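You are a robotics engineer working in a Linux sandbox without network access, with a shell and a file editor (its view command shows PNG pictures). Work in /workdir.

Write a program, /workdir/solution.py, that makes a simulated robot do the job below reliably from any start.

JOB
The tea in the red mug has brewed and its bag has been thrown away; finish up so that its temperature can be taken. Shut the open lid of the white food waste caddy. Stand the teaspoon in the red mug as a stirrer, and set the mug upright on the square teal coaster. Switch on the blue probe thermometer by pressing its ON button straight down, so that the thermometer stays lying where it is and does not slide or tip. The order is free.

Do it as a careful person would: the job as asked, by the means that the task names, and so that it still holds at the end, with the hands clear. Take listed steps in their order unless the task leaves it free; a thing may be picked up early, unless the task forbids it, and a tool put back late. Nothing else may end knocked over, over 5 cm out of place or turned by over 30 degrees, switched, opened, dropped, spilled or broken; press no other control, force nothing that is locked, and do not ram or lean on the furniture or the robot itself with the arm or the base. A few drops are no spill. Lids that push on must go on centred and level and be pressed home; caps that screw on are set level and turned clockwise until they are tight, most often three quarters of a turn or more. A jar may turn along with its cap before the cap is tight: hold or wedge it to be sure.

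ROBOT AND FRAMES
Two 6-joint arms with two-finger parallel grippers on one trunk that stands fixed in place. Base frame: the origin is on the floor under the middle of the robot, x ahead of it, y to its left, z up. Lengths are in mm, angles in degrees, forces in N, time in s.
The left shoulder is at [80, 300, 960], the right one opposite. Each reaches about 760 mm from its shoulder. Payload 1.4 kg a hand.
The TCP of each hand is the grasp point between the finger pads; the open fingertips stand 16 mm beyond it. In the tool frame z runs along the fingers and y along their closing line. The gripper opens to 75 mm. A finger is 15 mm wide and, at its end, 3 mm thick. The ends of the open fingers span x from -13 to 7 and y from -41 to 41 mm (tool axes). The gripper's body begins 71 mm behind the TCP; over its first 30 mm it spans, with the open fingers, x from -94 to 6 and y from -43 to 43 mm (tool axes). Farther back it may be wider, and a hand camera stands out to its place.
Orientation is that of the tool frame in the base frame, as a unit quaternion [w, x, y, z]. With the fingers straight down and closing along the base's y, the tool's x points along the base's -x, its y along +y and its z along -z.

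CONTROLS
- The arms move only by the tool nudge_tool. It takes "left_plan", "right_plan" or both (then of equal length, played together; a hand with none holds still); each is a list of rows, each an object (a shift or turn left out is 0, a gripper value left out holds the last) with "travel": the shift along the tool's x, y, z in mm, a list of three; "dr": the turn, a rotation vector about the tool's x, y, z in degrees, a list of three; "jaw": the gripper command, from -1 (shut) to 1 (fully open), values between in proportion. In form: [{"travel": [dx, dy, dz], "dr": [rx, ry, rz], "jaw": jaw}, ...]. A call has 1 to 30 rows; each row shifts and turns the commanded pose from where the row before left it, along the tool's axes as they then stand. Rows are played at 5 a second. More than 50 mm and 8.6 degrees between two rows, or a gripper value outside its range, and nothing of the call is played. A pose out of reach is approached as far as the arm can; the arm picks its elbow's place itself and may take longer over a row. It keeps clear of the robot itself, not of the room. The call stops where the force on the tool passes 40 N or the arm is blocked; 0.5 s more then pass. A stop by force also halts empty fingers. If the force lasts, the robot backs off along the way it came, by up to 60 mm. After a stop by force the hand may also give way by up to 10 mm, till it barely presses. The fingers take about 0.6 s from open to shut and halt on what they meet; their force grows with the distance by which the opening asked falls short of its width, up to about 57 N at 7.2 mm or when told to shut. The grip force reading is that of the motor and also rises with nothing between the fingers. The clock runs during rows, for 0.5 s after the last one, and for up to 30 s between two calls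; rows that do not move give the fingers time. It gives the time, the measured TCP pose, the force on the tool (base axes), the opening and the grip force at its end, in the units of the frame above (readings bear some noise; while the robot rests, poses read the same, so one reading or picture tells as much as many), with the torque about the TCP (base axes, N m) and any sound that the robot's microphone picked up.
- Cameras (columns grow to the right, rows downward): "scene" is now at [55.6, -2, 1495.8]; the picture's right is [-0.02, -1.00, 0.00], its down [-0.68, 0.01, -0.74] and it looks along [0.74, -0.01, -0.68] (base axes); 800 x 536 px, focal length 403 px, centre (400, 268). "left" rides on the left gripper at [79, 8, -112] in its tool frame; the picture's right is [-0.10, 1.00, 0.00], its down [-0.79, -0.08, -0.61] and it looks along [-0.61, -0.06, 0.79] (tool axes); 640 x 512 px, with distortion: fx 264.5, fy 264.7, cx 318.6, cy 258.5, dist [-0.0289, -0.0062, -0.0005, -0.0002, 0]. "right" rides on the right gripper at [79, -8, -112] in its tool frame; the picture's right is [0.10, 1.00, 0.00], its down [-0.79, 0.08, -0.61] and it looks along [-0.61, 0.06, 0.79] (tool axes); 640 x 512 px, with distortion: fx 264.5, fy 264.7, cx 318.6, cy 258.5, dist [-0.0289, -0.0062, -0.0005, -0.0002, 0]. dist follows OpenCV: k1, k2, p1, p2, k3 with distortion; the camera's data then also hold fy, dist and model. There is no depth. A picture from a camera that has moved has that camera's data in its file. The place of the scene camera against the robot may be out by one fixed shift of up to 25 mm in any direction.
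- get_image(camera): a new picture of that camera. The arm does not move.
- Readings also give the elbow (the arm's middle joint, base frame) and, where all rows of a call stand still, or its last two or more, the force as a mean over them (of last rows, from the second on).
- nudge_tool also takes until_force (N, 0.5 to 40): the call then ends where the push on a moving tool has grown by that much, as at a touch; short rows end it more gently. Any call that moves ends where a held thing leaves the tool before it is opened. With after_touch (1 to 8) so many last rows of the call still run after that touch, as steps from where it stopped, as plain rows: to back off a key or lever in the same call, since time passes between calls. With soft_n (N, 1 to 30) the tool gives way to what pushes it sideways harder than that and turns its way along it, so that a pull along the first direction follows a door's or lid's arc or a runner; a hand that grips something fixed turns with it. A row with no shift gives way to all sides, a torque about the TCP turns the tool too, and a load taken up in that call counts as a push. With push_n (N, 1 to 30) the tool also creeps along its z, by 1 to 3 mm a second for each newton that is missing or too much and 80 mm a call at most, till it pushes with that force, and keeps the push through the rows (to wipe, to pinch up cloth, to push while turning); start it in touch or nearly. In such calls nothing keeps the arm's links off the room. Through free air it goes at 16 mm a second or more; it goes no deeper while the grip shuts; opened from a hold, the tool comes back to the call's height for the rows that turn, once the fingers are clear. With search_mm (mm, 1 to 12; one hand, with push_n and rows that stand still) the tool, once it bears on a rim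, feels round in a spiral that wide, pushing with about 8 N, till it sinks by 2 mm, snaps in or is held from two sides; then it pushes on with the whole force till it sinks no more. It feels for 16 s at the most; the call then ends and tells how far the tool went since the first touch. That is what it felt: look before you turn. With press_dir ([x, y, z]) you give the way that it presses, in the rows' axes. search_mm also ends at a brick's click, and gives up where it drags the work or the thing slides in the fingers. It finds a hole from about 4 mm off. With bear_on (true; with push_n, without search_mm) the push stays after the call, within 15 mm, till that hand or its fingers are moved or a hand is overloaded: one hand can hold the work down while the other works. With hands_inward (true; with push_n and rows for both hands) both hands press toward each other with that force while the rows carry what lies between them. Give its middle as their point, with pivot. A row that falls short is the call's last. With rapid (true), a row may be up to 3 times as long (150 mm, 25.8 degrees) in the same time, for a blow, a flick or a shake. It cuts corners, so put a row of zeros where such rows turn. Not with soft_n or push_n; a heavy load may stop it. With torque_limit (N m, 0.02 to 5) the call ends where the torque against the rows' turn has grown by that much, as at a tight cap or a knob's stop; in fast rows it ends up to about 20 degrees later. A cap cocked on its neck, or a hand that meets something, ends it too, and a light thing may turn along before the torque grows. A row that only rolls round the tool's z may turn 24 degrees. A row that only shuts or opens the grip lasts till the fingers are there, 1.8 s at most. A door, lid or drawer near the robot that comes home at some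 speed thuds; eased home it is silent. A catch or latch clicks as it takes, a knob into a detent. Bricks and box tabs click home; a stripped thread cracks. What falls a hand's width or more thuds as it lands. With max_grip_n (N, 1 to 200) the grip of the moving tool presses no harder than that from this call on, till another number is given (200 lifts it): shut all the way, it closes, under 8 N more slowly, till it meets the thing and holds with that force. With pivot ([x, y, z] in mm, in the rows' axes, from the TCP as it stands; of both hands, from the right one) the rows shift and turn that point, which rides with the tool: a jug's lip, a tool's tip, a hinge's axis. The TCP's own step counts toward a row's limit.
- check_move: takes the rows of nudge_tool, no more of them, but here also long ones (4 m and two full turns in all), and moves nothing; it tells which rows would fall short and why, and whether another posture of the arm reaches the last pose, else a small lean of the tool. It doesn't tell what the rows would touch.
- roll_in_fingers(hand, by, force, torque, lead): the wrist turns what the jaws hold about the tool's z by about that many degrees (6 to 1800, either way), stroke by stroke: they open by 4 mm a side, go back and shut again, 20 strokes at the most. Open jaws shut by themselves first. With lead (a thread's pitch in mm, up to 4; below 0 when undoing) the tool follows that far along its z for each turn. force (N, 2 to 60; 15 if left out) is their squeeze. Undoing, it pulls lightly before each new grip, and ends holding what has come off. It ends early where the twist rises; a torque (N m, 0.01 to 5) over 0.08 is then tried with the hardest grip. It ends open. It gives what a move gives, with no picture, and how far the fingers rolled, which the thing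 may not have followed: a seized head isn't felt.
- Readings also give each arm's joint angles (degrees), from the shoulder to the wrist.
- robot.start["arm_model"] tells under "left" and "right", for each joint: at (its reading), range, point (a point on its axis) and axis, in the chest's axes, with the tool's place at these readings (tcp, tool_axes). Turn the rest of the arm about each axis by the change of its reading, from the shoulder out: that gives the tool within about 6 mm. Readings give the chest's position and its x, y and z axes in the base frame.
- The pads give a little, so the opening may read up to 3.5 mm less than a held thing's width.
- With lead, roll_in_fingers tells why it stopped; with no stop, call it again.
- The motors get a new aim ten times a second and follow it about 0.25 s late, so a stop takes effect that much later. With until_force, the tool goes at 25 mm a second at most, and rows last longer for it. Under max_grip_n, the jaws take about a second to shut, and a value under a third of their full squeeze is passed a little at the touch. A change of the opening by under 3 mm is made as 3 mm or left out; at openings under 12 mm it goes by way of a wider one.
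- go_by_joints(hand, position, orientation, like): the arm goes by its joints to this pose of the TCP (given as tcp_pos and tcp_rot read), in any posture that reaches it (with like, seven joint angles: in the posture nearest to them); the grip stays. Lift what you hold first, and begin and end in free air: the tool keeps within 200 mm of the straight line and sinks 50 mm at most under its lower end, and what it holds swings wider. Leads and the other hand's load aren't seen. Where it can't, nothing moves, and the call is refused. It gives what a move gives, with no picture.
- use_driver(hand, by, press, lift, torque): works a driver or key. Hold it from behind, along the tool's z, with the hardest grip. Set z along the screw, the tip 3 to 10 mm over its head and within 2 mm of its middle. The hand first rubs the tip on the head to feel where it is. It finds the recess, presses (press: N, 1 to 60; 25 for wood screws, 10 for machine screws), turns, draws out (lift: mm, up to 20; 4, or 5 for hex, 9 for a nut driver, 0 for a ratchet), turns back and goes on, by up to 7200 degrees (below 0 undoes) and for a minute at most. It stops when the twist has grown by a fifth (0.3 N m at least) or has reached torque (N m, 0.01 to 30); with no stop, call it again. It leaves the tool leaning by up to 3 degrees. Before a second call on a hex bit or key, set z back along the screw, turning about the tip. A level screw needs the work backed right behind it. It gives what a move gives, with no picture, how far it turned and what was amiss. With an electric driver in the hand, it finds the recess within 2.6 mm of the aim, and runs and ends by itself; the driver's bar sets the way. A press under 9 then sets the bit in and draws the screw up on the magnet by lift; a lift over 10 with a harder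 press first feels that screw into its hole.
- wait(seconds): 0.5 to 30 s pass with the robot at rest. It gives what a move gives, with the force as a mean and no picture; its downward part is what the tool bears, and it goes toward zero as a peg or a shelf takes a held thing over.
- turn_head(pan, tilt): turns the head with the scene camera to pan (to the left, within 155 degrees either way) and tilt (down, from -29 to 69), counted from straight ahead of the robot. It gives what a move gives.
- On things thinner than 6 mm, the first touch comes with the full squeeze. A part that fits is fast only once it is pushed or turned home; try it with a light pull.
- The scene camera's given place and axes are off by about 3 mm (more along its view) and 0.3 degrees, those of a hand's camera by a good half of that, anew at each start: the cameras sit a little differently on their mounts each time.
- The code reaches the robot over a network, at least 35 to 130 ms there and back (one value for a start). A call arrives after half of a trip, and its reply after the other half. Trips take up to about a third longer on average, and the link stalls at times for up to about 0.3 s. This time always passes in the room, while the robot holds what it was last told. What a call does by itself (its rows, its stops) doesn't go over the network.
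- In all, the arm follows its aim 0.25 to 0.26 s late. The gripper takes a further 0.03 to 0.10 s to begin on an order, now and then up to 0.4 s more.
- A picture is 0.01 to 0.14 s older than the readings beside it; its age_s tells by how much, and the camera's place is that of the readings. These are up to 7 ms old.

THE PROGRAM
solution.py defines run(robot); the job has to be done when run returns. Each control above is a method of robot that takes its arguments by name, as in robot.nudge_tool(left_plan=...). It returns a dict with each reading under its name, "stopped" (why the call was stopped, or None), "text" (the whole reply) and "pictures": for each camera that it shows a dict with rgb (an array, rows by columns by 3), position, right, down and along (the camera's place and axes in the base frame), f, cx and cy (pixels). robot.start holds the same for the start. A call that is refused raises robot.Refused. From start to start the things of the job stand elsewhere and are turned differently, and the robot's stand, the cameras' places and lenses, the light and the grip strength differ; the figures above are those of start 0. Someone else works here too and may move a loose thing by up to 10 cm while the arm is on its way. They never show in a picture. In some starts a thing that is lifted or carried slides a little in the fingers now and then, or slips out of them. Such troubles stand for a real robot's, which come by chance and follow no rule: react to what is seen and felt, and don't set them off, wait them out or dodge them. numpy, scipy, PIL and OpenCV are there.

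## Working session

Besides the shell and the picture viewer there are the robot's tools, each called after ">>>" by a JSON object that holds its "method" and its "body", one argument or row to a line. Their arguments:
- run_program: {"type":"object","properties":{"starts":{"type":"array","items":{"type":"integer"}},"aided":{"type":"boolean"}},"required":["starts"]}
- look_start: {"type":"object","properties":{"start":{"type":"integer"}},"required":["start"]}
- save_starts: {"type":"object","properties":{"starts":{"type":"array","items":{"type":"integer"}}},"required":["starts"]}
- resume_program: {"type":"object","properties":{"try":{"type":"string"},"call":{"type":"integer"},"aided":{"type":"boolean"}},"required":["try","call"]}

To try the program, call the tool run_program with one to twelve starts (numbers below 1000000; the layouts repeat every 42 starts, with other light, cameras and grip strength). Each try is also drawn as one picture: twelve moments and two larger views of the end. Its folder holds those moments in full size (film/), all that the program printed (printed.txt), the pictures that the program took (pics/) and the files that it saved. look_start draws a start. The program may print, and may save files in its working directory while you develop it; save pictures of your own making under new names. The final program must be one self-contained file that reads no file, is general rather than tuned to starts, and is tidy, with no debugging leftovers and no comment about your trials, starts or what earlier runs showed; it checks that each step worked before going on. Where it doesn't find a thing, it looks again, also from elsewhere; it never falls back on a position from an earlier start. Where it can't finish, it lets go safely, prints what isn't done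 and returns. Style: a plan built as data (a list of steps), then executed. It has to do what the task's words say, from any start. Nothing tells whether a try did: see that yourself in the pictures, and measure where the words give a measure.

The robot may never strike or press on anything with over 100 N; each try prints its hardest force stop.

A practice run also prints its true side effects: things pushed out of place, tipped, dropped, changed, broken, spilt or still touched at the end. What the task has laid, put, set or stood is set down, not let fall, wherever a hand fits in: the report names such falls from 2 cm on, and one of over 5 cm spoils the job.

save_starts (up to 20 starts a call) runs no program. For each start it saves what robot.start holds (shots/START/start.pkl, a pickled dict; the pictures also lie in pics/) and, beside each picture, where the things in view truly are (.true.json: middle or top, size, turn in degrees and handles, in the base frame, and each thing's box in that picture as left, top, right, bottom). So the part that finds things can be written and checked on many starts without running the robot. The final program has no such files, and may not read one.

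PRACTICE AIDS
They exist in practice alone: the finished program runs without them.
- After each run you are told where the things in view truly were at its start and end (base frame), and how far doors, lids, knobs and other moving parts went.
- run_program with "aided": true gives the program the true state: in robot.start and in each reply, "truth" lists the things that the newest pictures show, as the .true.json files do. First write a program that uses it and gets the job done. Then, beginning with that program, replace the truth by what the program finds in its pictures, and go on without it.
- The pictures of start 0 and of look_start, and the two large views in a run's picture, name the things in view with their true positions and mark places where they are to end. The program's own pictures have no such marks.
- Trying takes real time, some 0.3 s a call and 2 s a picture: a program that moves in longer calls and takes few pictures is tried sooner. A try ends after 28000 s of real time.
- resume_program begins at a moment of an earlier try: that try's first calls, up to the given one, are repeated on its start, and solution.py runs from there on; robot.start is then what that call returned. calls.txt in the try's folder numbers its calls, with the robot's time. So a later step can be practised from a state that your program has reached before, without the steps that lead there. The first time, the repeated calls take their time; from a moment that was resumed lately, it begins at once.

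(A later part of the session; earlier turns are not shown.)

View /tmp/a.png

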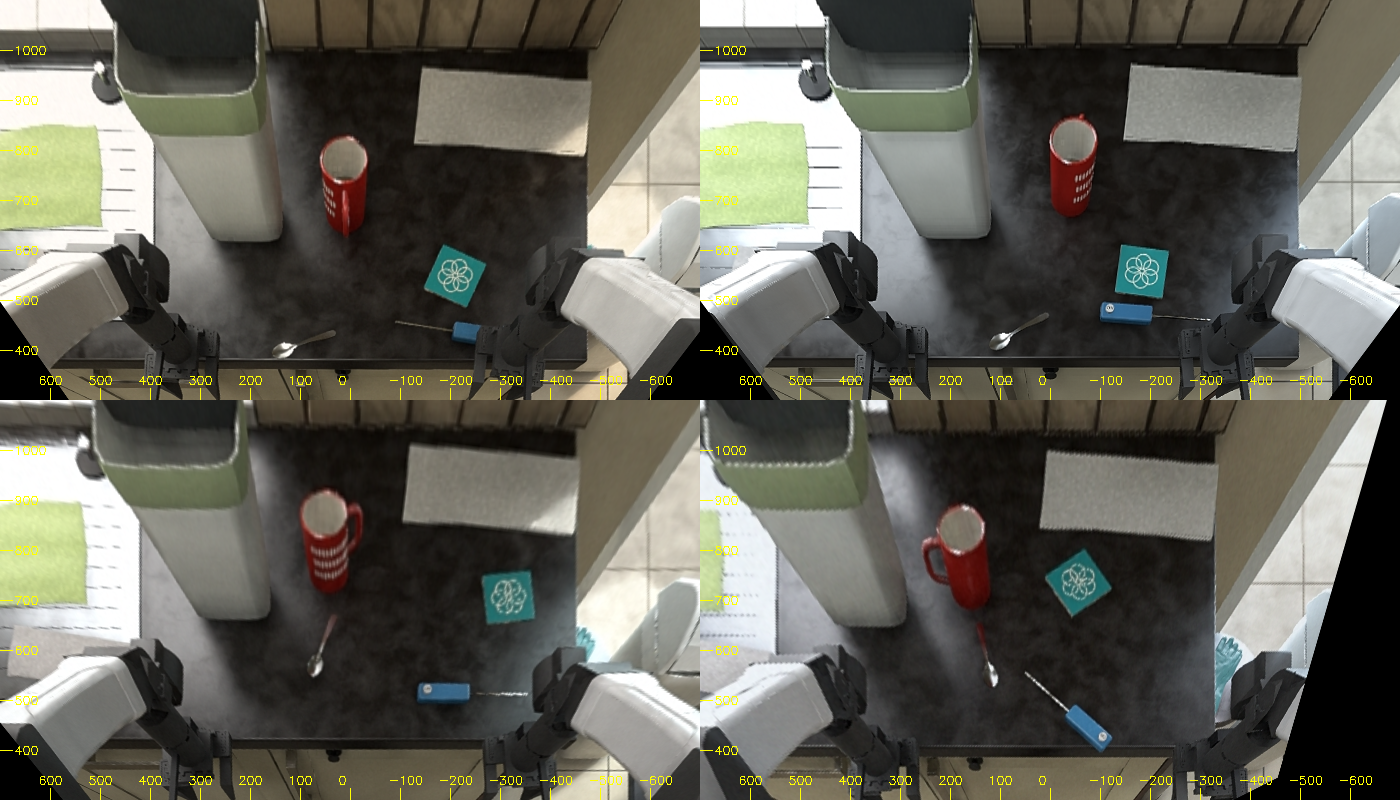

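```bash
cd /workdir; cat > dev/lib0.py <<'E'
import numpy as np, cv2, pickle, time, os
from scipy.spatial.transform import Rotation as Rot
np.set_printoptions(precision=1,suppress=True,linewidth=160)
def Rq(q): return Rot.from_quat([q[1],q[2],q[3],q[0]]).as_matrix()
def rv(R): return np.degrees(Rot.from_matrix(R).as_rotvec())
def Rv(v): return Rot.from_rotvec(np.radians(v)).as_matrix()
DOWN=np.diag([-1.,1,-1])
def ori(head,pitch,roll=0):
    return Rv([0,0,head])@Rv([0,-pitch,0])@DOWN@Rv([0,0,roll])
class Bot:
    def __init__(s,robot):
        s.r=robot; s.last=robot.start; s.log=[]
        s.cmd={h:s.pose(h) for h in('left','right')}
    def pose(s,h): return np.array(s.last[h+'_tcp_pos']),Rq(s.last[h+'_tcp_rot'])
    def rows(s,p0,R0,p,R,step=40,astep=8,jaw=None):
        w=rv(R0.T@R); n=int(max(1,np.ceil(np.linalg.norm(p-p0)/step),np.ceil(np.linalg.norm(w)/astep)))
        out=[]
        for i in range(n):
            Ri=R0@Rv(w*i/n); r={'travel':(Ri.T@(p-p0)/n).tolist(),'dr':(w/n).tolist()}
            if jaw is not None: r['jaw']=jaw
            out.append(r)
        return out
    def go(s,h,p,R=None,jaw=None,step=40,frm='meas',quiet=False,**kw):
        p0,R0=s.pose(h) if frm=='meas' else s.cmd[h]
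        p=np.array(p,float); R=R0 if R is None else R
        rows=s.rows(p0,R0,p,R,step,jaw=jaw)
        for i in range(0,len(rows),30): s.last=s.r.nudge_tool(**{h+'_plan':rows[i:i+30]},**kw)
        s.cmd[h]=(p,R)
        q,Q=s.pose(h)
        if not quiet: print(h,'t',s.last['t'],'to',p,'err',q-p,'rot',rv(Q@R.T),'F',s.last[h+'_ft_force'],'w',s.last[h+'_grip_width'],s.last[h+'_finger_force'],'J',s.last[h+'_joint angles'],s.last['stopped'])
        return s.last
    def pic(s,c,tag=''):
        r=s.r.get_image(camera=c); s.last={**s.last,**{k:v for k,v in r.items() if k!='pictures'}}
        s.log.append((tag,c,r)); return r['pictures'][c]
    def save(s): pickle.dump(s.log,open('log.pkl','wb'))
E
cat dev/lib0.py > solution.py; cat >> solution.py <<'E'
def run(robot):
    print(os.getcwd())
    b=Bot(robot)
    r=b.go('right',[300,-300,1020],ori(0,0))
    print(r.keys(), r['pictures'].keys()); print(r['text'])
    for i in range(3):
        b.last=robot.nudge_tool(right_plan=[{'travel':[0,0,0]}]); print(b.pose('right')[0],b.last['t'])
    for i in range(3): b.go('right',[300,-300,1020],ori(0,0))
    for i in range(4):
        b.last=robot.nudge_tool(right_plan=[{'travel':[0,0,2]}]); print(b.pose('right')[0],b.last['t'])
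    for i in range(4):
        b.last=robot.nudge_tool(right_plan=[{'travel':[0,2,0]}]); print(b.pose('right')[0],b.last['t'])
    r=robot.get_image(camera='right'); print(r.keys()); print(r['text']); print(r.get('truth'))
    print(robot.check_move(right_plan=[{'travel':[-500,0,0]}]))
    for p,R in [([450,-220,1020],ori(10,0)),([450,-220,960],ori(10,0)),([500,-220,960],ori(10,0,60)),([500,-220,960],ori(10,0,-60)),([520,-200,980],ori(10,30)),([560,-150,1020],ori(15,50)),([600,-120,1040],ori(20,65))]:
        b.go('right',p,R); b.go('right',p,R); b.pic('right')
    b.pic('scene')
    b.go('right',[500,-200,1040],ori(20,30),jaw=-1); b.pic('right')
    b.go('right',[400,0,1200],ori(90,90),jaw=-1); b.pic('scene')
    b.go('right',[400,0,1200],ori(90,90,-90),jaw=1); b.pic('scene')
    b.save()
E
```

```text
(no output)
```

>>> {"method": "run_program", "body": {
  "starts": [0],
  "aided": true
}}

```text
start 0: the program ran to its end; ended at 34 s after 45 calls; force stops 0; side effects: none; picture: runs/003_start0/film.png
truly, at the start (base frame, mm): caddy lid middle [708.0, 200.0, 1155.0], turned to 75.0 degrees (shut 0.0, open 75.0); teaspoon middle [402.0, 82.0, 905.0], turned 111.0 degrees; mug middle [643.0, -1.0, 946.0], turned -178.0 degrees; coaster middle [537.0, -219.0, 903.0], turned 155.0 degrees; probe thermometer middle [427.0, -207.0, 908.0], turned 81.0 degrees; cleaning cloth middle [521.0, 515.0, 906.0], its own corners [[493.0, 642.0, 904.0], [458.0, 406.0, 904.0], [461.0, 405.0, 906.0], [495.0, 639.0, 906.0]], 56% lying open; food waste caddy middle [660.0, 200.0, 1008.0], turned -90.0 degrees; dishwasher door middle [430.0, 450.0, 520.0], turned to -0.0 degrees (shut 0.0, open 88.0); end cupboard door middle [409.0, -137.0, 511.0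], turned to 0.0 degrees (shut 0.0, open 105.0)
truly, at the end (base frame, mm): caddy lid middle [708.0, 200.0, 1155.0], turned to 75.0 degrees (shut 0.0, open 75.0); probe thermometer button middle [412.0, -297.0, 918.0], slid to -0.0 (shut 0.0, open 3.0); teaspoon middle [402.0, 82.0, 905.0], turned 111.0 degrees; mug middle [643.0, -1.0, 946.0], turned -178.0 degrees; coaster middle [537.0, -219.0, 903.0], turned 155.0 degrees; probe thermometer middle [427.0, -207.0, 908.0], turned 81.0 degrees; cleaning cloth middle [521.0, 515.0, 906.0], its own corners [[493.0, 642.0, 904.0], [458.0, 406.0, 904.0], [461.0, 405.0, 906.0], [495.0, 639.0, 906.0]], 56% lying open; food waste caddy middle [660.0, 200.0, 1008.0], turned -90.0 degrees; dishwasher door middle [430.0, 450.0, 520.0], turned to -0.0 degrees (shut 0.0, open 88.0)
truly, parts that move: caddy lid turns from 0 (shut) to 75 (open) degrees: 75 at the start, 75 to 75 on the way, 75 at the end; dishwasher door turns from 0 (shut) to 88 (open) degrees: -0 at the start, -0 to -0 on the way, -0 at the end; end cupboard door turns from 0 (shut) to 105 (open) degrees: 0 at the start, 0 to 0 on the way, 0 at the end; probe thermometer button slides from 0 (shut) to 3 (open) mm: -0 at the start, -0 to -0 on the way, -0 at the end
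] err [-62.8 -29.2  -6.6] rot [ 0.  -0.3 -4.2] F [-4.4, -2.0, -2.4] w 75.0 0.0 J [8.4, 23.8, 0.0, 68.0, 87.8, 90.0, 2.6] None
right t 15.2 to [ 450. -220.  960.] err [ 2.5 -0.3  1.8] rot [ 0.2 -0.6 -0.5] F [-10.7, -2.9, -3.6] w 75.0 0.1 J [11.3, 41.0, 0.0, 52.8, 85.5, 89.9, 1.8] None
right t 15.9 to [ 450. -220.  960.] err [ 1.2  0.6 -0.1] rot [-0.   0.1  0.2] F [-6.4, -2.2, -2.9] w 75.0 0.0 J [11.5, 41.6, 0.0, 52.4, 86.1, 90.0, 1.3] None
right t 17.2 to [ 500. -220.  960.] err [-38.1   2.3  -0.7] rot [-0.  -0.4 46.3] F [-6.2, -0.8, -0.7] w 75.0 0.1 J [10.1, 44.2, 0.0, 48.0, 87.4, 90.0, 13.8] None
right t 18.1 to [ 500. -220.  960.] err [-33.    1.4  -2.2] rot [-0.1 -0.5 38.5] F [-5.7, -1.3, -2.3] w 75.0 0.1 J [9.2, 45.0, 0.0, 46.8, 87.6, 90.0, 20.7] None
right t 19.1 to [ 500. -220.  960.] err [-31.1  -1.   -3.2] rot [  0.5  -0.5 -75. ] F [-5.6, -1.6, -2.3] w 75.0 0.1 J [9.4, 45.8, 0.0, 45.7, 87.7, 90.0, 14.5] None
right t 20.1 to [ 500. -220.  960.] err [-29.4  -2.5  -3.9] rot [  0.9  -0.9 -67.6] F [-7.0, -2.2, -2.0] w 75.0 0.0 J [9.9, 46.1, 0.0, 45.2, 87.6, 90.0, 7.5] None
right t 21.5 to [ 520. -200.  980.] err [ 2.2  1.2 -8.3] rot [ 0.1  1.1 -0.2] F [8.2, 1.4, 1.5] w 75.0 0.0 J [12.5, 27.8, 0.0, 73.7, 49.5, 91.0, 2.4] None
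right t 22.2 to [ 520. -200.  980.] err [-0.1  0.   0.9] rot [-0.1 -0.1  0.4] F [5.9, 0.1, 2.1] w 75.0 0.1 J [12.5, 26.1, 0.0, 74.5, 49.2, 91.1, 1.8] None
right t 23.4 to [ 560. -150. 1020.] err [ 1.  -0.6 -1.8] rot [-0.2  0.4  0. ] F [-0.4, -1.4, -0.7] w 75.0 0.1 J [17.0, 21.4, 0.0, 82.0, 27.0, 91.6, 1.2] None
right t 24.2 to [ 560. -150. 1020.] err [-0.1  0.6 -0.2] rot [-0.2  0.   0. ] F [6.6, 2.2, 2.0] w 75.0 0.1 J [17.2, 20.9, 0.0, 82.5, 26.7, 91.8, 1.3] None
right t 25.2 to [ 600. -120. 1040.] err [-3.7 -0.3 10.9] rot [ 0.6 -1.2 -0.2] F [-1.3, 0.5, 2.0] w 75.0 0.0 J [18.1, 20.4, 0.0, 87.8, 5.5, 88.4, -0.5] None
right t 26.0 to [ 600. -120. 1040.] err [-2.   0.1 -2.7] rot [-0.2  0.2 -0.2] F [-1.8, -0.8, 0.5] w 75.0 0.0 J [18.1, 21.8, 0.0, 87.9, 5.6, 88.4, -0.8] None
right t 27.6 to [ 500. -200. 1040.] err [2.5 2.8 1.8] rot [ 0.  -0.6  0.3] F [-0.5, 0.9, -0.1] w 0.0 44.0 J [12.4, 24.2, 0.0, 63.4, 62.1, 86.1, -7.0] None
right t 30.8 to [ 400.    0. 1200.] err [ 1.  -2.3  1.6] rot [-0.3  0.2 -0.4] F [-1.1, -0.4, 2.4] w 0.0 43.6 J [21.2, 4.2, 0.0, 94.1, -7.7, 21.5, -0.5] None
right t 33.9 to [ 400.    0. 1200.] err [ 4.5 -0.2 -5.8] rot [-0.2  1.4  0.2] F [4.7, 0.9, 1.1] w 74.7 0.0 J [23.9, -3.3, 0.0, 113.4, -19.9, 23.5, -88.8] None
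```

```bash
cd /workdir; ls runs/003_start0 runs/003_start0/pics | head -60; head -c 6000 runs/003_start0/printed.txt
```

```text
runs/003_start0:
calls.txt
film
film.png
log.pkl
pics
printed.txt
solution.py

runs/003_start0/pics:
000_left.json
000_left.png
000_right.json
000_right.png
000_scene.json
000_scene.png
018_right.json
018_right.png
022_right.json
022_right.png
026_right.json
026_right.png
029_right.json
029_right.png
032_right.json
032_right.png
036_right.json
036_right.png
039_right.json
039_right.png
042_right.json
042_right.png
043_scene.json
043_scene.png
045_right.json
045_right.png
047_scene.json
047_scene.png
049_scene.json
049_scene.png
/workdir/runs/003_start0
right t 1.4 to [ 300. -300. 1020.] err [-2.8 -0.6 -4.9] rot [-0.1  0.8  0.1] F [-3.5, -1.0, -3.6] w 75.0 0.1 J [-0.1, 3.1, 0.0, 93.6, 84.1, 90.1, -0.2] None
dict_keys(['stopped', 'text', 't', 'left_tcp_pos', 'left_tcp_rot', 'left_ft_force', 'left_ft_torque', 'left_grip_width', 'left_finger_force', 'left_joint angles', 'left_elbow', 'right_tcp_pos', 'right_tcp_rot', 'right_ft_force', 'right_ft_torque', 'right_grip_width', 'right_finger_force', 'right_joint angles', 'right_elbow', "right joints allow a turn about the tool's z of", 'chest position', 'chest axes', 'head pan, tilt', 'truth', 'pictures']) dict_keys([])
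t: 1.4
left_tcp_pos: [307.0, 302.3, 884.8]
left_tcp_rot: [0.004, 0.0, 1.0, 0.002]
left_ft_force: [0.7, 0.4, 0.1]
left_ft_torque: [0.02, 0.01, 0.02]
left_grip_width: 75.0
left_finger_force: 0.1
left_joint angles: [-0.2, 7.9, 0.0, 118.3, 53.5, 90.3, -0.2]
left_elbow: [115.9, 300.1, 1221.1]
right_tcp_pos: [297.2, -300.6, 1015.1]
right_tcp_rot: [-0.007, -0.001, 1.0, -0.001]
right_ft_force: [-3.5, -1.0, -3.6]
right_ft_torque: [0.02, -0.03, -0.03]
right_grip_width: 75.0
right_finger_force: 0.1
right_joint angles: [-0.1, 3.1, 0.0, 93.6, 84.1, 90.1, -0.2]
right_elbow: [94.0, -300.1, 1224.1]
right joints allow a turn about the tool's z of: [120.0, -120.0]
chest position: [-0.1, -0.0, 959.9]
chest axes: [[1.0, 0.0, 0.0], [0.0, 1.0, 0.0], [0.0, 0.0, 1.0]]
head pan, tilt: [-1.2, 42.5]
[ 297.3 -300.3 1015.2] 2.1
[ 297.3 -300.3 1015.3] 2.9
[ 297.4 -300.3 1015.3] 3.6
right t 4.4 to [ 300. -300. 1020.] err [ 0.9 -0.4  4.4] rot [-0.1 -0.3 -0.2] F [-4.1, -0.6, -1.5] w 75.0 0.1 J [0.0, 3.1, 0.0, 91.2, 85.3, 90.1, 0.2] None
right t 5.2 to [ 300. -300. 1020.] err [1.8 0.5 1.4] rot [ 0.1 -0.5 -0.1] F [-3.2, -0.7, -1.7] w 75.0 0.0 J [0.0, 3.1, 0.0, 91.9, 84.5, 89.9, 0.2] None
right t 6.0 to [ 300. -300. 1020.] err [ 0.5  0.3 -0.2] rot [ 0.1 -0.2 -0.2] F [1.5, -0.6, 1.9] w 75.0 0.1 J [-0.1, 3.1, 0.0, 92.4, 84.4, 89.9, 0.1] None
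[ 300.1 -300.3 1017.3] 6.7
[ 299.4 -300.2 1014.6] 7.5
[ 299.9 -299.9 1013.1] 8.2
[ 300.  -299.8 1011.1] 9.0
[ 300.  -299.1 1010.3] 9.7
[ 299.7 -297.4 1010.4] 10.5
[ 299.7 -295.4 1010.3] 11.2
[ 299.6 -292.4 1010.3] 12.0
dict_keys(['stopped', 'text', 'taken', 'truth', 'pictures'])
taken
[{'name': 'caddy lid', 'centre': [708.0, 200.0, 1155.0], 'handles': [[665.0, 200.0, 1226.0]], 'moves': 'turns', 'axis': [0.0, 1.0, 0.0], 'pivot': [690.0, 200.0, 1118.0], 'now': 75.0, 'shut_open': [0.0, 75.0]}, {'name': 'probe thermometer button', 'centre': [412.0, -297.0, 918.0], 'handles': [[412.0, -297.0, 921.0]], 'moves': 'slides', 'axis': [0.0, 0.0, -1.0], 'now': -0.0, 'shut_open': [0.0, 3.0]}, {'name': 'teaspoon', 'centre': [402.0, 82.0, 905.0], 'size': [134.0, 28.0, 9.0], 'yaw': 111.0, 'tilt': 0, 'foot_top_z': [900.0, 909.0]}, {'name': 'mug', 'centre': [643.0, -1.0, 946.0], 'size': [117.0, 78.0, 92.0], 'yaw': -178.0, 'tilt': 0, 'foot_top_z': [900.0, 992.0], 'handles': [[592.0, -2.0, 952.0]]}, {'name': 'coaster', 'centre': [537.0, -219.0, 903.0], 'size': [95.0, 95.0, 6.0], 'yaw': 155.0, 'tilt': 0, 'foot_top_z': [900.0, 906.0]}, {'name': 'probe thermometer', 'centre': [427.0, -207.0, 908.0], 'size': [215.0, 32.0, 16.0], 'yaw': 81.0, 'tilt': 0, 'foot_top_z': [900.0, 916.0]}, {'name': 'cleaning cloth', 'centre': [521.0, 515.0, 906.0], 'corners': [[592.0, 626.0, 906.0], [493.0, 642.0, 904.0], [458.0, 406.0, 904.0], [556.0, 388.0, 904.0]], 'top_z': 908.0, 'own_corners': [[493.0, 642.0, 904.0], [458.0, 406.0, 904.0], [461.0, 405.0, 906.0], [495.0, 639.0, 906.0]], 'lies_open': 0.56}, {'name': 'food waste caddy', 'centre': [660.0, 200.0, 1008.0], 'size': [186.0, 134.0, 215.0], 'yaw': -90.0, 'tilt': 0, 'foot_top_z': [900.0, 1115.0]}, {'name': 'dishwasher door', 'centre': [430.0, 450.0, 520.0],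 'handles': [[364.0, 440.0, 810.0]], 'moves': 'turns', 'axis': [0.0, -1.0, 0.0], 'pivot': [415.0, 450.0, 190.0], 'now': -0.0, 'shut_open': [0.0, 88.0]}]
{'stopped': None, 'text': 'right hand would fall short: row 1 (row 1: joint 4 at its end (1 is at the shoulder); short by 406.0 mm and 0.0 degrees; no clear posture reaches the last pose from here)', 'right hand would fall short': 'row 1 (row 1: joint 4 at its end (1 is at the shoulder); short by 406.0 mm and 0.0 degrees; no clear posture reaches the last pose from here)', 'truth': [{'name': 'caddy lid', 'centre': [708.0, 200.0, 1155.0], 'handles': [[665.0, 200.0, 1226.0]], 'moves': 'turns', 'axis': [0.0, 1.0, 0.0], 'pivot': [690.0, 200.0, 1118.0], 'now': 75.0, 'shut_open': [0.0, 75.0]}, {'name': 'probe thermometer button', 'centre': [412.0, -297.0, 918.0], 'handles': [[412.0, -297.0, 921.0]], 'moves': 'slides', 'axis': [0.0, 0.0, -1.0], 'now': -0.0, 'shut_open': [0.0, 3.0]}, {'name': 'teaspoon', 'centre': [402.0, 82.0, 905.0], 'size': [134.0, 28.0, 9.0], 'yaw': 111.0, 'tilt': 0, 'foot_top_z': [900.0, 909.0]}, {'name': 'mug', 'centre': [643.0, -1.0, 946.0], 'size': [117.0, 78.0, 92.0], 'yaw': -178.0, 'tilt': 0, 'foot_top_z': [900.0, 992.0], 'handles': [[592.0, -2.0, 952.0]]}, {'name': 'coaster', 'centre': [537.0, -219.0, 903.0], 'size': [95.0, 95.0, 6.0], 'yaw': 155.0, 'tilt': 0, 'foot_top_z': [900.0, 906.0]}, {'name': 'probe thermometer', 'centre': [427.0, -207.0, 908.0], 'size': [215.0, 32.0, 16.0], 'yaw': 81.0, 'tilt': 0, 'foot_top_z': [900.0, 916.0]}, {'name': 'cleaning cloth', 'centre': [521.0, 515.0, 906.0], 'corners': [[592.0, 626.0, 906.0], [493.0, 642.0, 904.0], [458.0, 406.0, 904.0], [556.0, 388.0, 904.0]], 'top_z': 908.0, 'own_corners': [[493.0, 642.0, 904.0], [458.0, 406.0, 904.0], [461.0, 405.0, 906.0], [495.0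, 639.0, 906.0]], 'lies_open': 0.56}, {'name': 'food waste caddy', 'centre': [660.0, 200.0, 1008.0], 'size': [186.0, 134.0, 215.0], 'yaw': -90.0, 'tilt': 0, 'foot_top_z': [900.0, 1115.0]}, {'name': 'dishwasher door', 'centre': [430.0, 450.0, 520.0], 'handles': [[364.0, 440.0, 810.0]], 'moves': 'turns', 'axis': [0.0, -1.0, 0.0], 'pivot': [415.0, 450.0, 190.0], 'now': -0.0, 'shut_open': [0.0, 88.0]}], 'pictures': {}}
right 
```

```bash
cd /workdir; cat > dev/mont.py <<'E'
import sys,cv2,numpy as np
# usage: mont.py out cols width files...
out,cols,w=sys.argv[1],int(sys.argv[2]),int(sys.argv[3])
ims=[]
for f in sys.argv[4:]:
    im=cv2.imread(f); h=int(w*0.8); s=min(w/im.shape[1],h/im.shape[0])
    im=cv2.resize(im,None,fx=s,fy=s,interpolation=cv2.INTER_AREA if s<1 else cv2.INTER_CUBIC)
    c=np.zeros((h,w,3),np.uint8); c[:im.shape[0],:im.shape[1]]=im[:h,:w]
    cv2.putText(c,f.split('/')[-1][:-4],(4,14),0,.45,(0,255,255)); ims.append(c)
while len(ims)%cols: ims.append(ims[0]*0)
cv2.imwrite(out,np.vstack([np.hstack(ims[i:i+cols]) for i in range(0,len(ims),cols)]))
E
cd runs/003_start0/pics; python3 /workdir/dev/mont.py /tmp/a.png 3 560 026_right.png 036_right.png 042_right.png 045_right.png 043_scene.png 039_right.png; python3 - <<'E'
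import cv2,numpy as np
a=cv2.imread('047_scene.png');b=cv2.imread('049_scene.png')
cv2.imwrite('/tmp/b.png',np.hstack([a[150:450,250:800],b[150:450,250:800]]))
E
```

```text
(no output)
```

View /tmp/a.png

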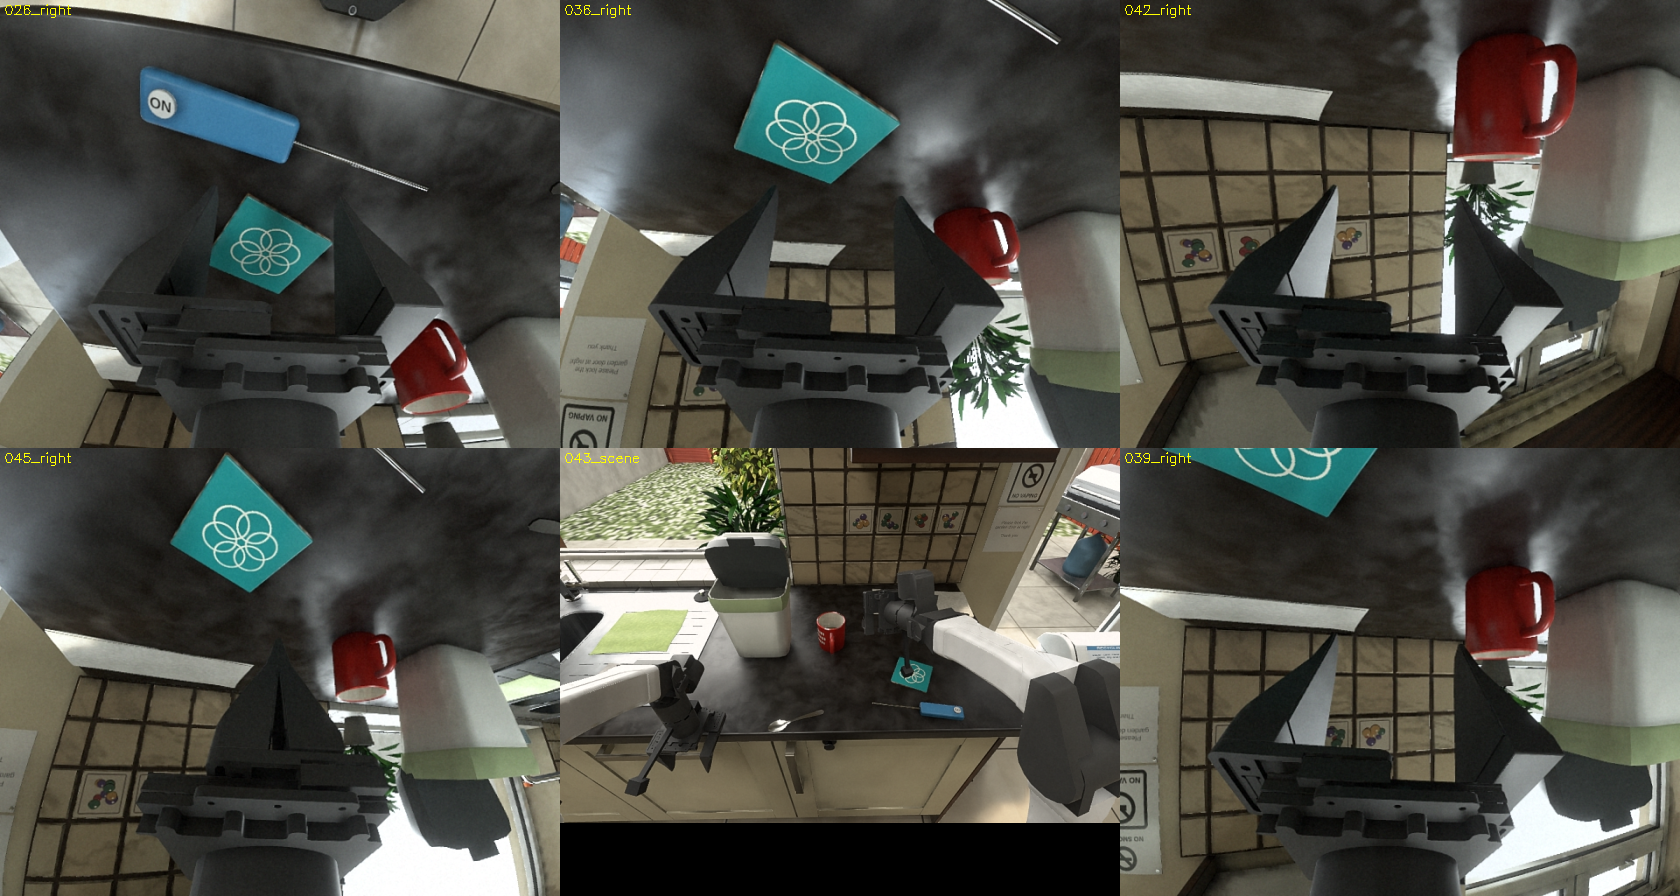

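View /tmp/b.png

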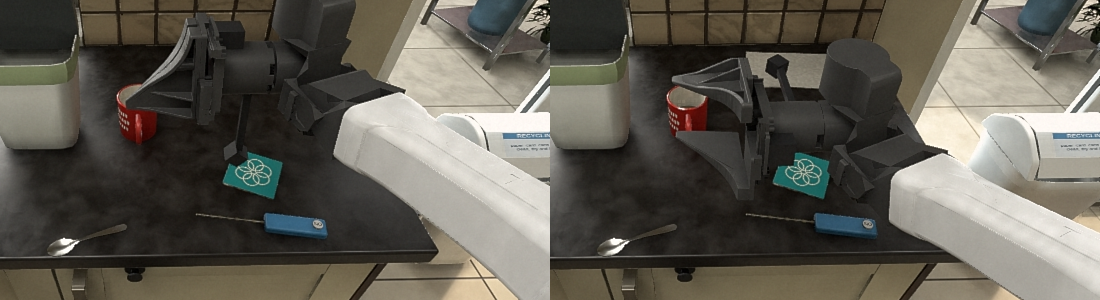

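```bash
cd /workdir; cat > dev/kin0.py <<'E'
class Kin:
    def __init__(s,start,h):
        m=start['arm_model'][h]; s.m=m; c=np.array([0,0,960.])
        s.idx=[0,1,3,4,5,6]
        s.at=np.array(m['at'])[s.idx]; s.P=np.array(m['point'])[s.idx]+c; s.A=np.array(m['axis'])[s.idx]
        s.A/=np.linalg.norm(s.A,axis=1)[:,None]
        s.rng=np.array(m['range'])[s.idx]; s.tcp=np.array(m['tcp'])+c; s.R=Rot.from_matrix(np.array(m['tool_axes']).T).as_matrix()
    def fk(s,q,full=False):
        R=np.eye(3); t=np.zeros(3); Ps=[];As=[]
        for i in range(6):
            Ps.append(R@s.P[i]+t); As.append(R@s.A[i])
            Ri=Rv(s.A[i]*(q[i]-s.at[i])); t=R@(s.P[i]-Ri@s.P[i])+t; R=R@Ri
        if full: return R@s.tcp+t,R@s.R,np.array(Ps),np.array(As)
        return R@s.tcp+t,R@s.R
    def ik(s,p,R,q=None):
        q=np.array([0,25,80,40,90,0.]) if q is None else np.array(q,float)
        for it in range(60):
            x,X,P,A=s.fk(q,True)
            e=np.r_[p-x,np.radians(rv(R@X.T))*200]
            if np.linalg.norm(e)<.05: break
            J=np.vstack([np.cross(A,x-P).T,A.T*200])
            d=np.degrees(np.linalg.solve(J.T@J+25*np.eye(6),J.T@e)); d*=min(1,20/np.abs(d).max())
            q=q+d; q[2]=max(q[2],14)
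        ok=np.linalg.norm(e)<1 and np.all(q>s.rng[:,0]+3) and np.all(q<s.rng[:,1]-3) and q[2]>22
        return q,ok
E
cat dev/lib0.py dev/kin0.py > /tmp/t.py; cat >> /tmp/t.py <<'E'
d=pickle.load(open('shots/0/start.pkl','rb')); k=Kin(d,'right')
for J,p in [([12.5, 26.1, 0.0, 74.5, 49.2, 91.1, 1.8],[519.9,-200,980.9]),([18.1, 21.8, 0.0, 87.9, 5.6, 88.4, -0.8],[598,-119.9,1037.3]),([23.9, -3.3, 0.0, 113.4, -19.9, 23.5, -88.8],[404.5,-.2,1194.2])]:
    print(k.fk(np.array(J)[k.idx])[0]-p)
for z in (915,935,980,1020):
  for pitch in (0,10,20,30,45,60,70,80,90):
    ok=[D for D in range(200,800,10) if k.ik(np.array([60+D,-300,z]),ori(0,pitch))[1]]
    print(z,pitch,(min(ok),max(ok)) if ok else None,end=' | ')
  print()
E
python3 /tmp/t.py
cat dev/lib0.py dev/kin0.py > solution.py; cat >> solution.py <<'E'
def run(robot):
    b=Bot(robot); rng=np.random.default_rng(1)
    T={t['name']:t for t in robot.start['truth']}
    c=np.array(T['coaster']['centre']); k=Kin(robot.start,'right'); mug=np.array(T['mug']['centre'])
    b.go('right',[300,-300,1020],ori(0,20))
    b.go('right',[430,-300,1050],ori(0,30))
    n=0
    while n<22:
        R=ori(rng.uniform(-20,45),rng.uniform(0,65),rng.uniform(-70,70))
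        p=c+[rng.uniform(-90,90),rng.uniform(-90,90),rng.uniform(45,150)]
        cam=p+R@[79,-8,-112]; d=R.T@(c-cam); d/=np.linalg.norm(d)
        al=np.array([-.61,.06,.79]); dn=np.array([-.79,.08,-.61]); rt=np.array([.1,1,0])
        if not(-.62<d@dn/(d@al)<-.33 and abs(d@rt/(d@al))<.5 and d@al>0): continue
        if np.linalg.norm((p-mug)[:2])<170 or cam[2]<960: continue
        q,ok=k.ik(p,R)
        if not ok: continue
        n+=1
        b.go('right',p,R,quiet=True); b.pic('right'); b.log[-1]=b.log[-1]+({a:v for a,v in b.last.items() if a!='pictures'},)
    b.log.append(robot.start); b.save()
E
```

```text
[0.2 0.2 0.2]
[-0.   0.  -0.7]
[-0.5  0.3 -0.1]
915 0 (200, 430) | 915 10 (200, 490) | 915 20 (200, 530) | 915 30 (200, 580) | 915 45 (200, 640) | 915 60 (200, 700) | 915 70 (290, 730) | 915 80 (340, 760) | 915 90 (460, 770) | 
935 0 (200, 420) | 935 10 (200, 480) | 935 20 (200, 520) | 935 30 (200, 570) | 935 45 (200, 640) | 935 60 (200, 700) | 935 70 (210, 730) | 935 80 (330, 760) | 935 90 (400, 770) | 
980 0 (200, 360) | 980 10 (200, 440) | 980 20 (200, 500) | 980 30 (200, 550) | 980 45 (200, 620) | 980 60 (200, 680) | 980 70 (200, 720) | 980 80 (230, 750) | 980 90 (340, 770) | 
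1020 0 (200, 250) | 1020 10 (200, 390) | 1020 20 (200, 470) | 1020 30 (200, 520) | 1020 45 (200, 600) | 1020 60 (200, 670) | 1020 70 (200, 710) | 1020 80 (210, 740) | 1020 90 (240, 760) | 
```

>>> {"method": "run_program", "body": {
  "starts": [0,3,4],
  "aided": true
}}

```text
start 0: the program ran to its end; ended at 43 s after 46 calls; force stops 0; side effects: none; picture: runs/004_start0/film.png
truly, at the start (base frame, mm): caddy lid middle [708.0, 200.0, 1155.0], turned to 75.0 degrees (shut 0.0, open 75.0); teaspoon middle [402.0, 82.0, 905.0], turned 111.0 degrees; mug middle [643.0, -1.0, 946.0], turned -178.0 degrees; coaster middle [537.0, -219.0, 903.0], turned 155.0 degrees; probe thermometer middle [427.0, -207.0, 908.0], turned 81.0 degrees; cleaning cloth middle [521.0, 515.0, 906.0], its own corners [[493.0, 642.0, 904.0], [458.0, 406.0, 904.0], [461.0, 405.0, 906.0], [495.0, 639.0, 906.0]], 56% lying open; food waste caddy middle [660.0, 200.0, 1008.0], turned -90.0 degrees; dishwasher door middle [430.0, 450.0, 520.0], turned to -0.0 degrees (shut 0.0, open 88.0); end cupboard door middle [409.0, -137.0, 511.0], turned to 0.0 degrees (shut 0.0, open 105.0)
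truly, at the end (base frame, mm): caddy lid middle [708.0, 200.0, 1155.0], turned to 75.0 degrees (shut 0.0, open 75.0); probe thermometer button middle [412.0, -297.0, 918.0], slid to -0.0 (shut 0.0, open 3.0); teaspoon middle [402.0, 82.0, 905.0], turned 111.0 degrees; mug middle [643.0, -1.0, 946.0], turned -178.0 degrees; coaster middle [537.0, -219.0, 903.0], turned 155.0 degrees; probe thermometer middle [427.0, -207.0, 908.0], turned 81.0 degrees; cleaning cloth middle [521.0, 515.0, 906.0], its own corners [[493.0, 642.0, 904.0], [458.0, 406.0, 904.0], [461.0, 405.0, 906.0], [495.0, 639.0, 906.0]], 56% lying open; tea towel middle [866.0, -316.0, 901.0], its own corners [[806.0, -138.0, 901.0], [782.0, -478.0, 901.0], [786.0, -480.0, 902.0], [811.0, -142.0, 903.0]], 55% lying open; food waste caddy middle [660.0, 200.0, 1008.0], turned -90.0 degrees; dishwasher door middle [430.0, 450.0, 520.0], turned to -0.0 degrees (shut 0.0, open 88.0)
truly, parts that move: caddy lid turns from 0 (shut) to 75 (open) degrees: 75 at the start, 75 to 75 on the way, 75 at the end; dishwasher door turns from 0 (shut) to 88 (open) degrees: -0 at the start, -0 to -0 on the way, -0 at the end; end cupboard door turns from 0 (shut) to 105 (open) degrees: 0 at the start, 0 to 0 on the way, 0 at the end; probe thermometer button slides from 0 (shut) to 3 (open) mm: -0 at the start, -0 to -0 on the way, -0 at the end
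right t 1.4 to [ 300. -300. 1020.] err [-2.1 -0.4 -4.3] rot [ 0.   0.4 -0.2] F [-1.4, -0.6, -3.3] w 75.0 0.1 J [-0.2, -15.4, 0.0, 109.5, 66.3, 90.0, 0.0] None
right t 2.8 to [ 430. -300. 1050.] err [-2.3  0.4  5.7] rot [-0.  -0.1  0.1] F [0.5, 0.0, 0.5] w 75.0 0.0 J [0.1, 4.6, 0.0, 84.8, 60.6, 90.1, -0.1] None

start 3: the program ran to its end; ended at 47 s after 46 calls; force stops 0; side effects: none; picture: runs/004_start3/film.png
truly, at the start (base frame, mm): caddy lid middle [708.0, 250.0, 1155.0], turned to 75.0 degrees (shut 0.0, open 75.0); probe thermometer button middle [439.0, -166.0, 918.0], slid to -0.0 (shut 0.0, open 3.0); teaspoon middle [488.0, 111.0, 905.0], turned -42.0 degrees; mug middle [661.0, -84.0, 946.0], turned 162.0 degrees; coaster middle [650.0, -289.0, 903.0], turned 14.0 degrees; probe thermometer middle [476.0, -250.0, 908.0], turned -66.0 degrees; cleaning cloth middle [521.0, 565.0, 906.0], its own corners [[493.0, 692.0, 904.0], [458.0, 456.0, 904.0], [461.0, 455.0, 906.0], [495.0, 689.0, 906.0]], 56% lying open; food waste caddy middle [660.0, 250.0, 1008.0], turned -90.0 degrees; dishwasher door middle [430.0, 500.0, 520.0], turned to -0.0 degrees (shut 0.0, open 88.0); end cupboard door middle [409.0, -87.0, 511.0], turned to 0.0 degrees (shut 0.0, open 105.0)
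truly, at the end (base frame, mm): caddy lid middle [708.0, 250.0, 1155.0], turned to 75.0 degrees (shut 0.0, open 75.0); probe thermometer button middle [439.0, -166.0, 918.0], slid to -0.0 (shut 0.0, open 3.0); teaspoon middle [488.0, 111.0, 905.0], turned -42.0 degrees; mug middle [661.0, -84.0, 946.0], turned 162.0 degrees; coaster middle [650.0, -289.0, 903.0], turned 14.0 degrees; probe thermometer middle [476.0, -250.0, 908.0], turned -66.0 degrees; tea towel middle [866.0, -266.0, 901.0], its own corners [[806.0, -88.0, 901.0], [782.0, -428.0, 901.0], [786.0, -430.0, 902.0], [811.0, -92.0, 903.0]], 55% lying open; cleaning cloth middle [521.0, 565.0, 906.0], its own corners [[493.0, 692.0, 904.0], [458.0, 456.0, 904.0], [461.0, 455.0, 906.0], [495.0, 689.0, 906.0]], 56% lying open; food waste caddy middle [660.0, 250.0, 1008.0], turned -90.0 degrees; dishwasher door middle [430.0, 500.0, 520.0], turned to -0.0 degrees (shut 0.0, open 88.0)
truly, parts that move: caddy lid turns from 0 (shut) to 75 (open) degrees: 75 at the start, 75 to 75 on the way, 75 at the end; probe thermometer button slides from 0 (shut) to 3 (open) mm: -0 at the start, -0 to -0 on the way, -0 at the end; dishwasher door turns from 0 (shut) to 88 (open) degrees: -0 at the start, -0 to -0 on the way, -0 at the end; end cupboard door turns from 0 (shut) to 105 (open) degrees: 0 at the start, 0 to 0 on the way, 0 at the end
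right t 1.4 to [ 300. -300. 1020.] err [-1.6  0.2 -5.5] rot [0.1 0.5 0.1] F [-2.1, 0.5, -4.2] w 75.0 0.0 J [0.0, -15.2, 0.0, 109.6, 66.1, 89.9, -0.1] None
right t 2.9 to [ 430. -300. 1050.] err [-1.7 -1.4  4.9] rot [-0.1 -0.1  0.1] F [-1.7, -0.2, -1.6] w 75.0 0.0 J [-0.2, 4.5, 0.0, 85.1, 60.2, 89.9, -0.3] None

start 4: the program ran to its end; ended at 46 s after 46 calls; force stops 0; side effects: none; picture: runs/004_start4/film.png
truly, at the start (base frame, mm): caddy lid middle [708.0, 200.0, 1155.0], turned to 75.0 degrees (shut 0.0, open 75.0); probe thermometer button middle [448.0, -229.0, 918.0], slid to -0.0 (shut 0.0, open 3.0); teaspoon middle [433.0, -21.0, 905.0], turned -150.0 degrees; mug middle [684.0, 20.0, 946.0], turned 161.0 degrees; coaster middle [636.0, -284.0, 903.0], turned 78.0 degrees; probe thermometer middle [481.0, -314.0, 908.0], turned -68.0 degrees; cleaning cloth middle [521.0, 515.0, 906.0], its own corners [[493.0, 642.0, 904.0], [458.0, 406.0, 904.0], [461.0, 405.0, 906.0], [495.0, 639.0, 906.0]], 56% lying open; food waste caddy middle [660.0, 200.0, 1008.0], turned -90.0 degrees; dishwasher door middle [430.0, 450.0, 520.0], turned to -0.0 degrees (shut 0.0, open 88.0); end cupboard door middle [409.0, -137.0, 511.0], turned to 0.0 degrees (shut 0.0, open 105.0)
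truly, at the end (base frame, mm): caddy lid middle [708.0, 200.0, 1155.0], turned to 75.0 degrees (shut 0.0, open 75.0); probe thermometer button middle [448.0, -229.0, 918.0], slid to -0.0 (shut 0.0, open 3.0); teaspoon middle [433.0, -21.0, 905.0], turned -150.0 degrees; mug middle [684.0, 20.0, 946.0], turned 161.0 degrees; coaster middle [636.0, -284.0, 903.0], turned 78.0 degrees; probe thermometer middle [481.0, -314.0, 908.0], turned -68.0 degrees; tea towel middle [866.0, -316.0, 901.0], its own corners [[806.0, -138.0, 901.0], [782.0, -478.0, 901.0], [786.0, -480.0, 902.0], [811.0, -142.0, 903.0]], 55% lying open; cleaning cloth middle [521.0, 515.0, 906.0], its own corners [[493.0, 642.0, 904.0], [458.0, 406.0, 904.0], [461.0, 405.0, 906.0], [495.0, 639.0, 906.0]], 56% lying open; food waste caddy middle [660.0, 200.0, 1008.0], turned -90.0 degrees; dishwasher door middle [430.0, 450.0, 520.0], turned to -0.0 degrees (shut 0.0, open 88.0)
truly, parts that move: caddy lid turns from 0 (shut) to 75 (open) degrees: 75 at the start, 75 to 75 on the way, 75 at the end; probe thermometer button slides from 0 (shut) to 3 (open) mm: -0 at the start, -0 to -0 on the way, -0 at the end; dishwasher door turns from 0 (shut) to 88 (open) degrees: -0 at the start, -0 to -0 on the way, -0 at the end; end cupboard door turns from 0 (shut) to 105 (open) degrees: 0 at the start, 0 to 0 on the way, 0 at the end
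right t 1.4 to [ 300. -300. 1020.] err [-0.7  0.4 -2.8] rot [0.1 0.2 0.1] F [-1.9, -0.4, -5.0] w 75.0 0.0 J [0.0, -15.2, 0.0, 109.0, 66.4, 89.9, -0.1] None
right t 2.8 to [ 430. -300. 1050.] err [-2.1 -1.   2.8] rot [-0.  -0.   0.1] F [0.3, -0.8, 0.7] w 75.0 0.0 J [-0.1, 4.5, 0.0, 85.5, 60.0, 90.0, -0.2] None
```

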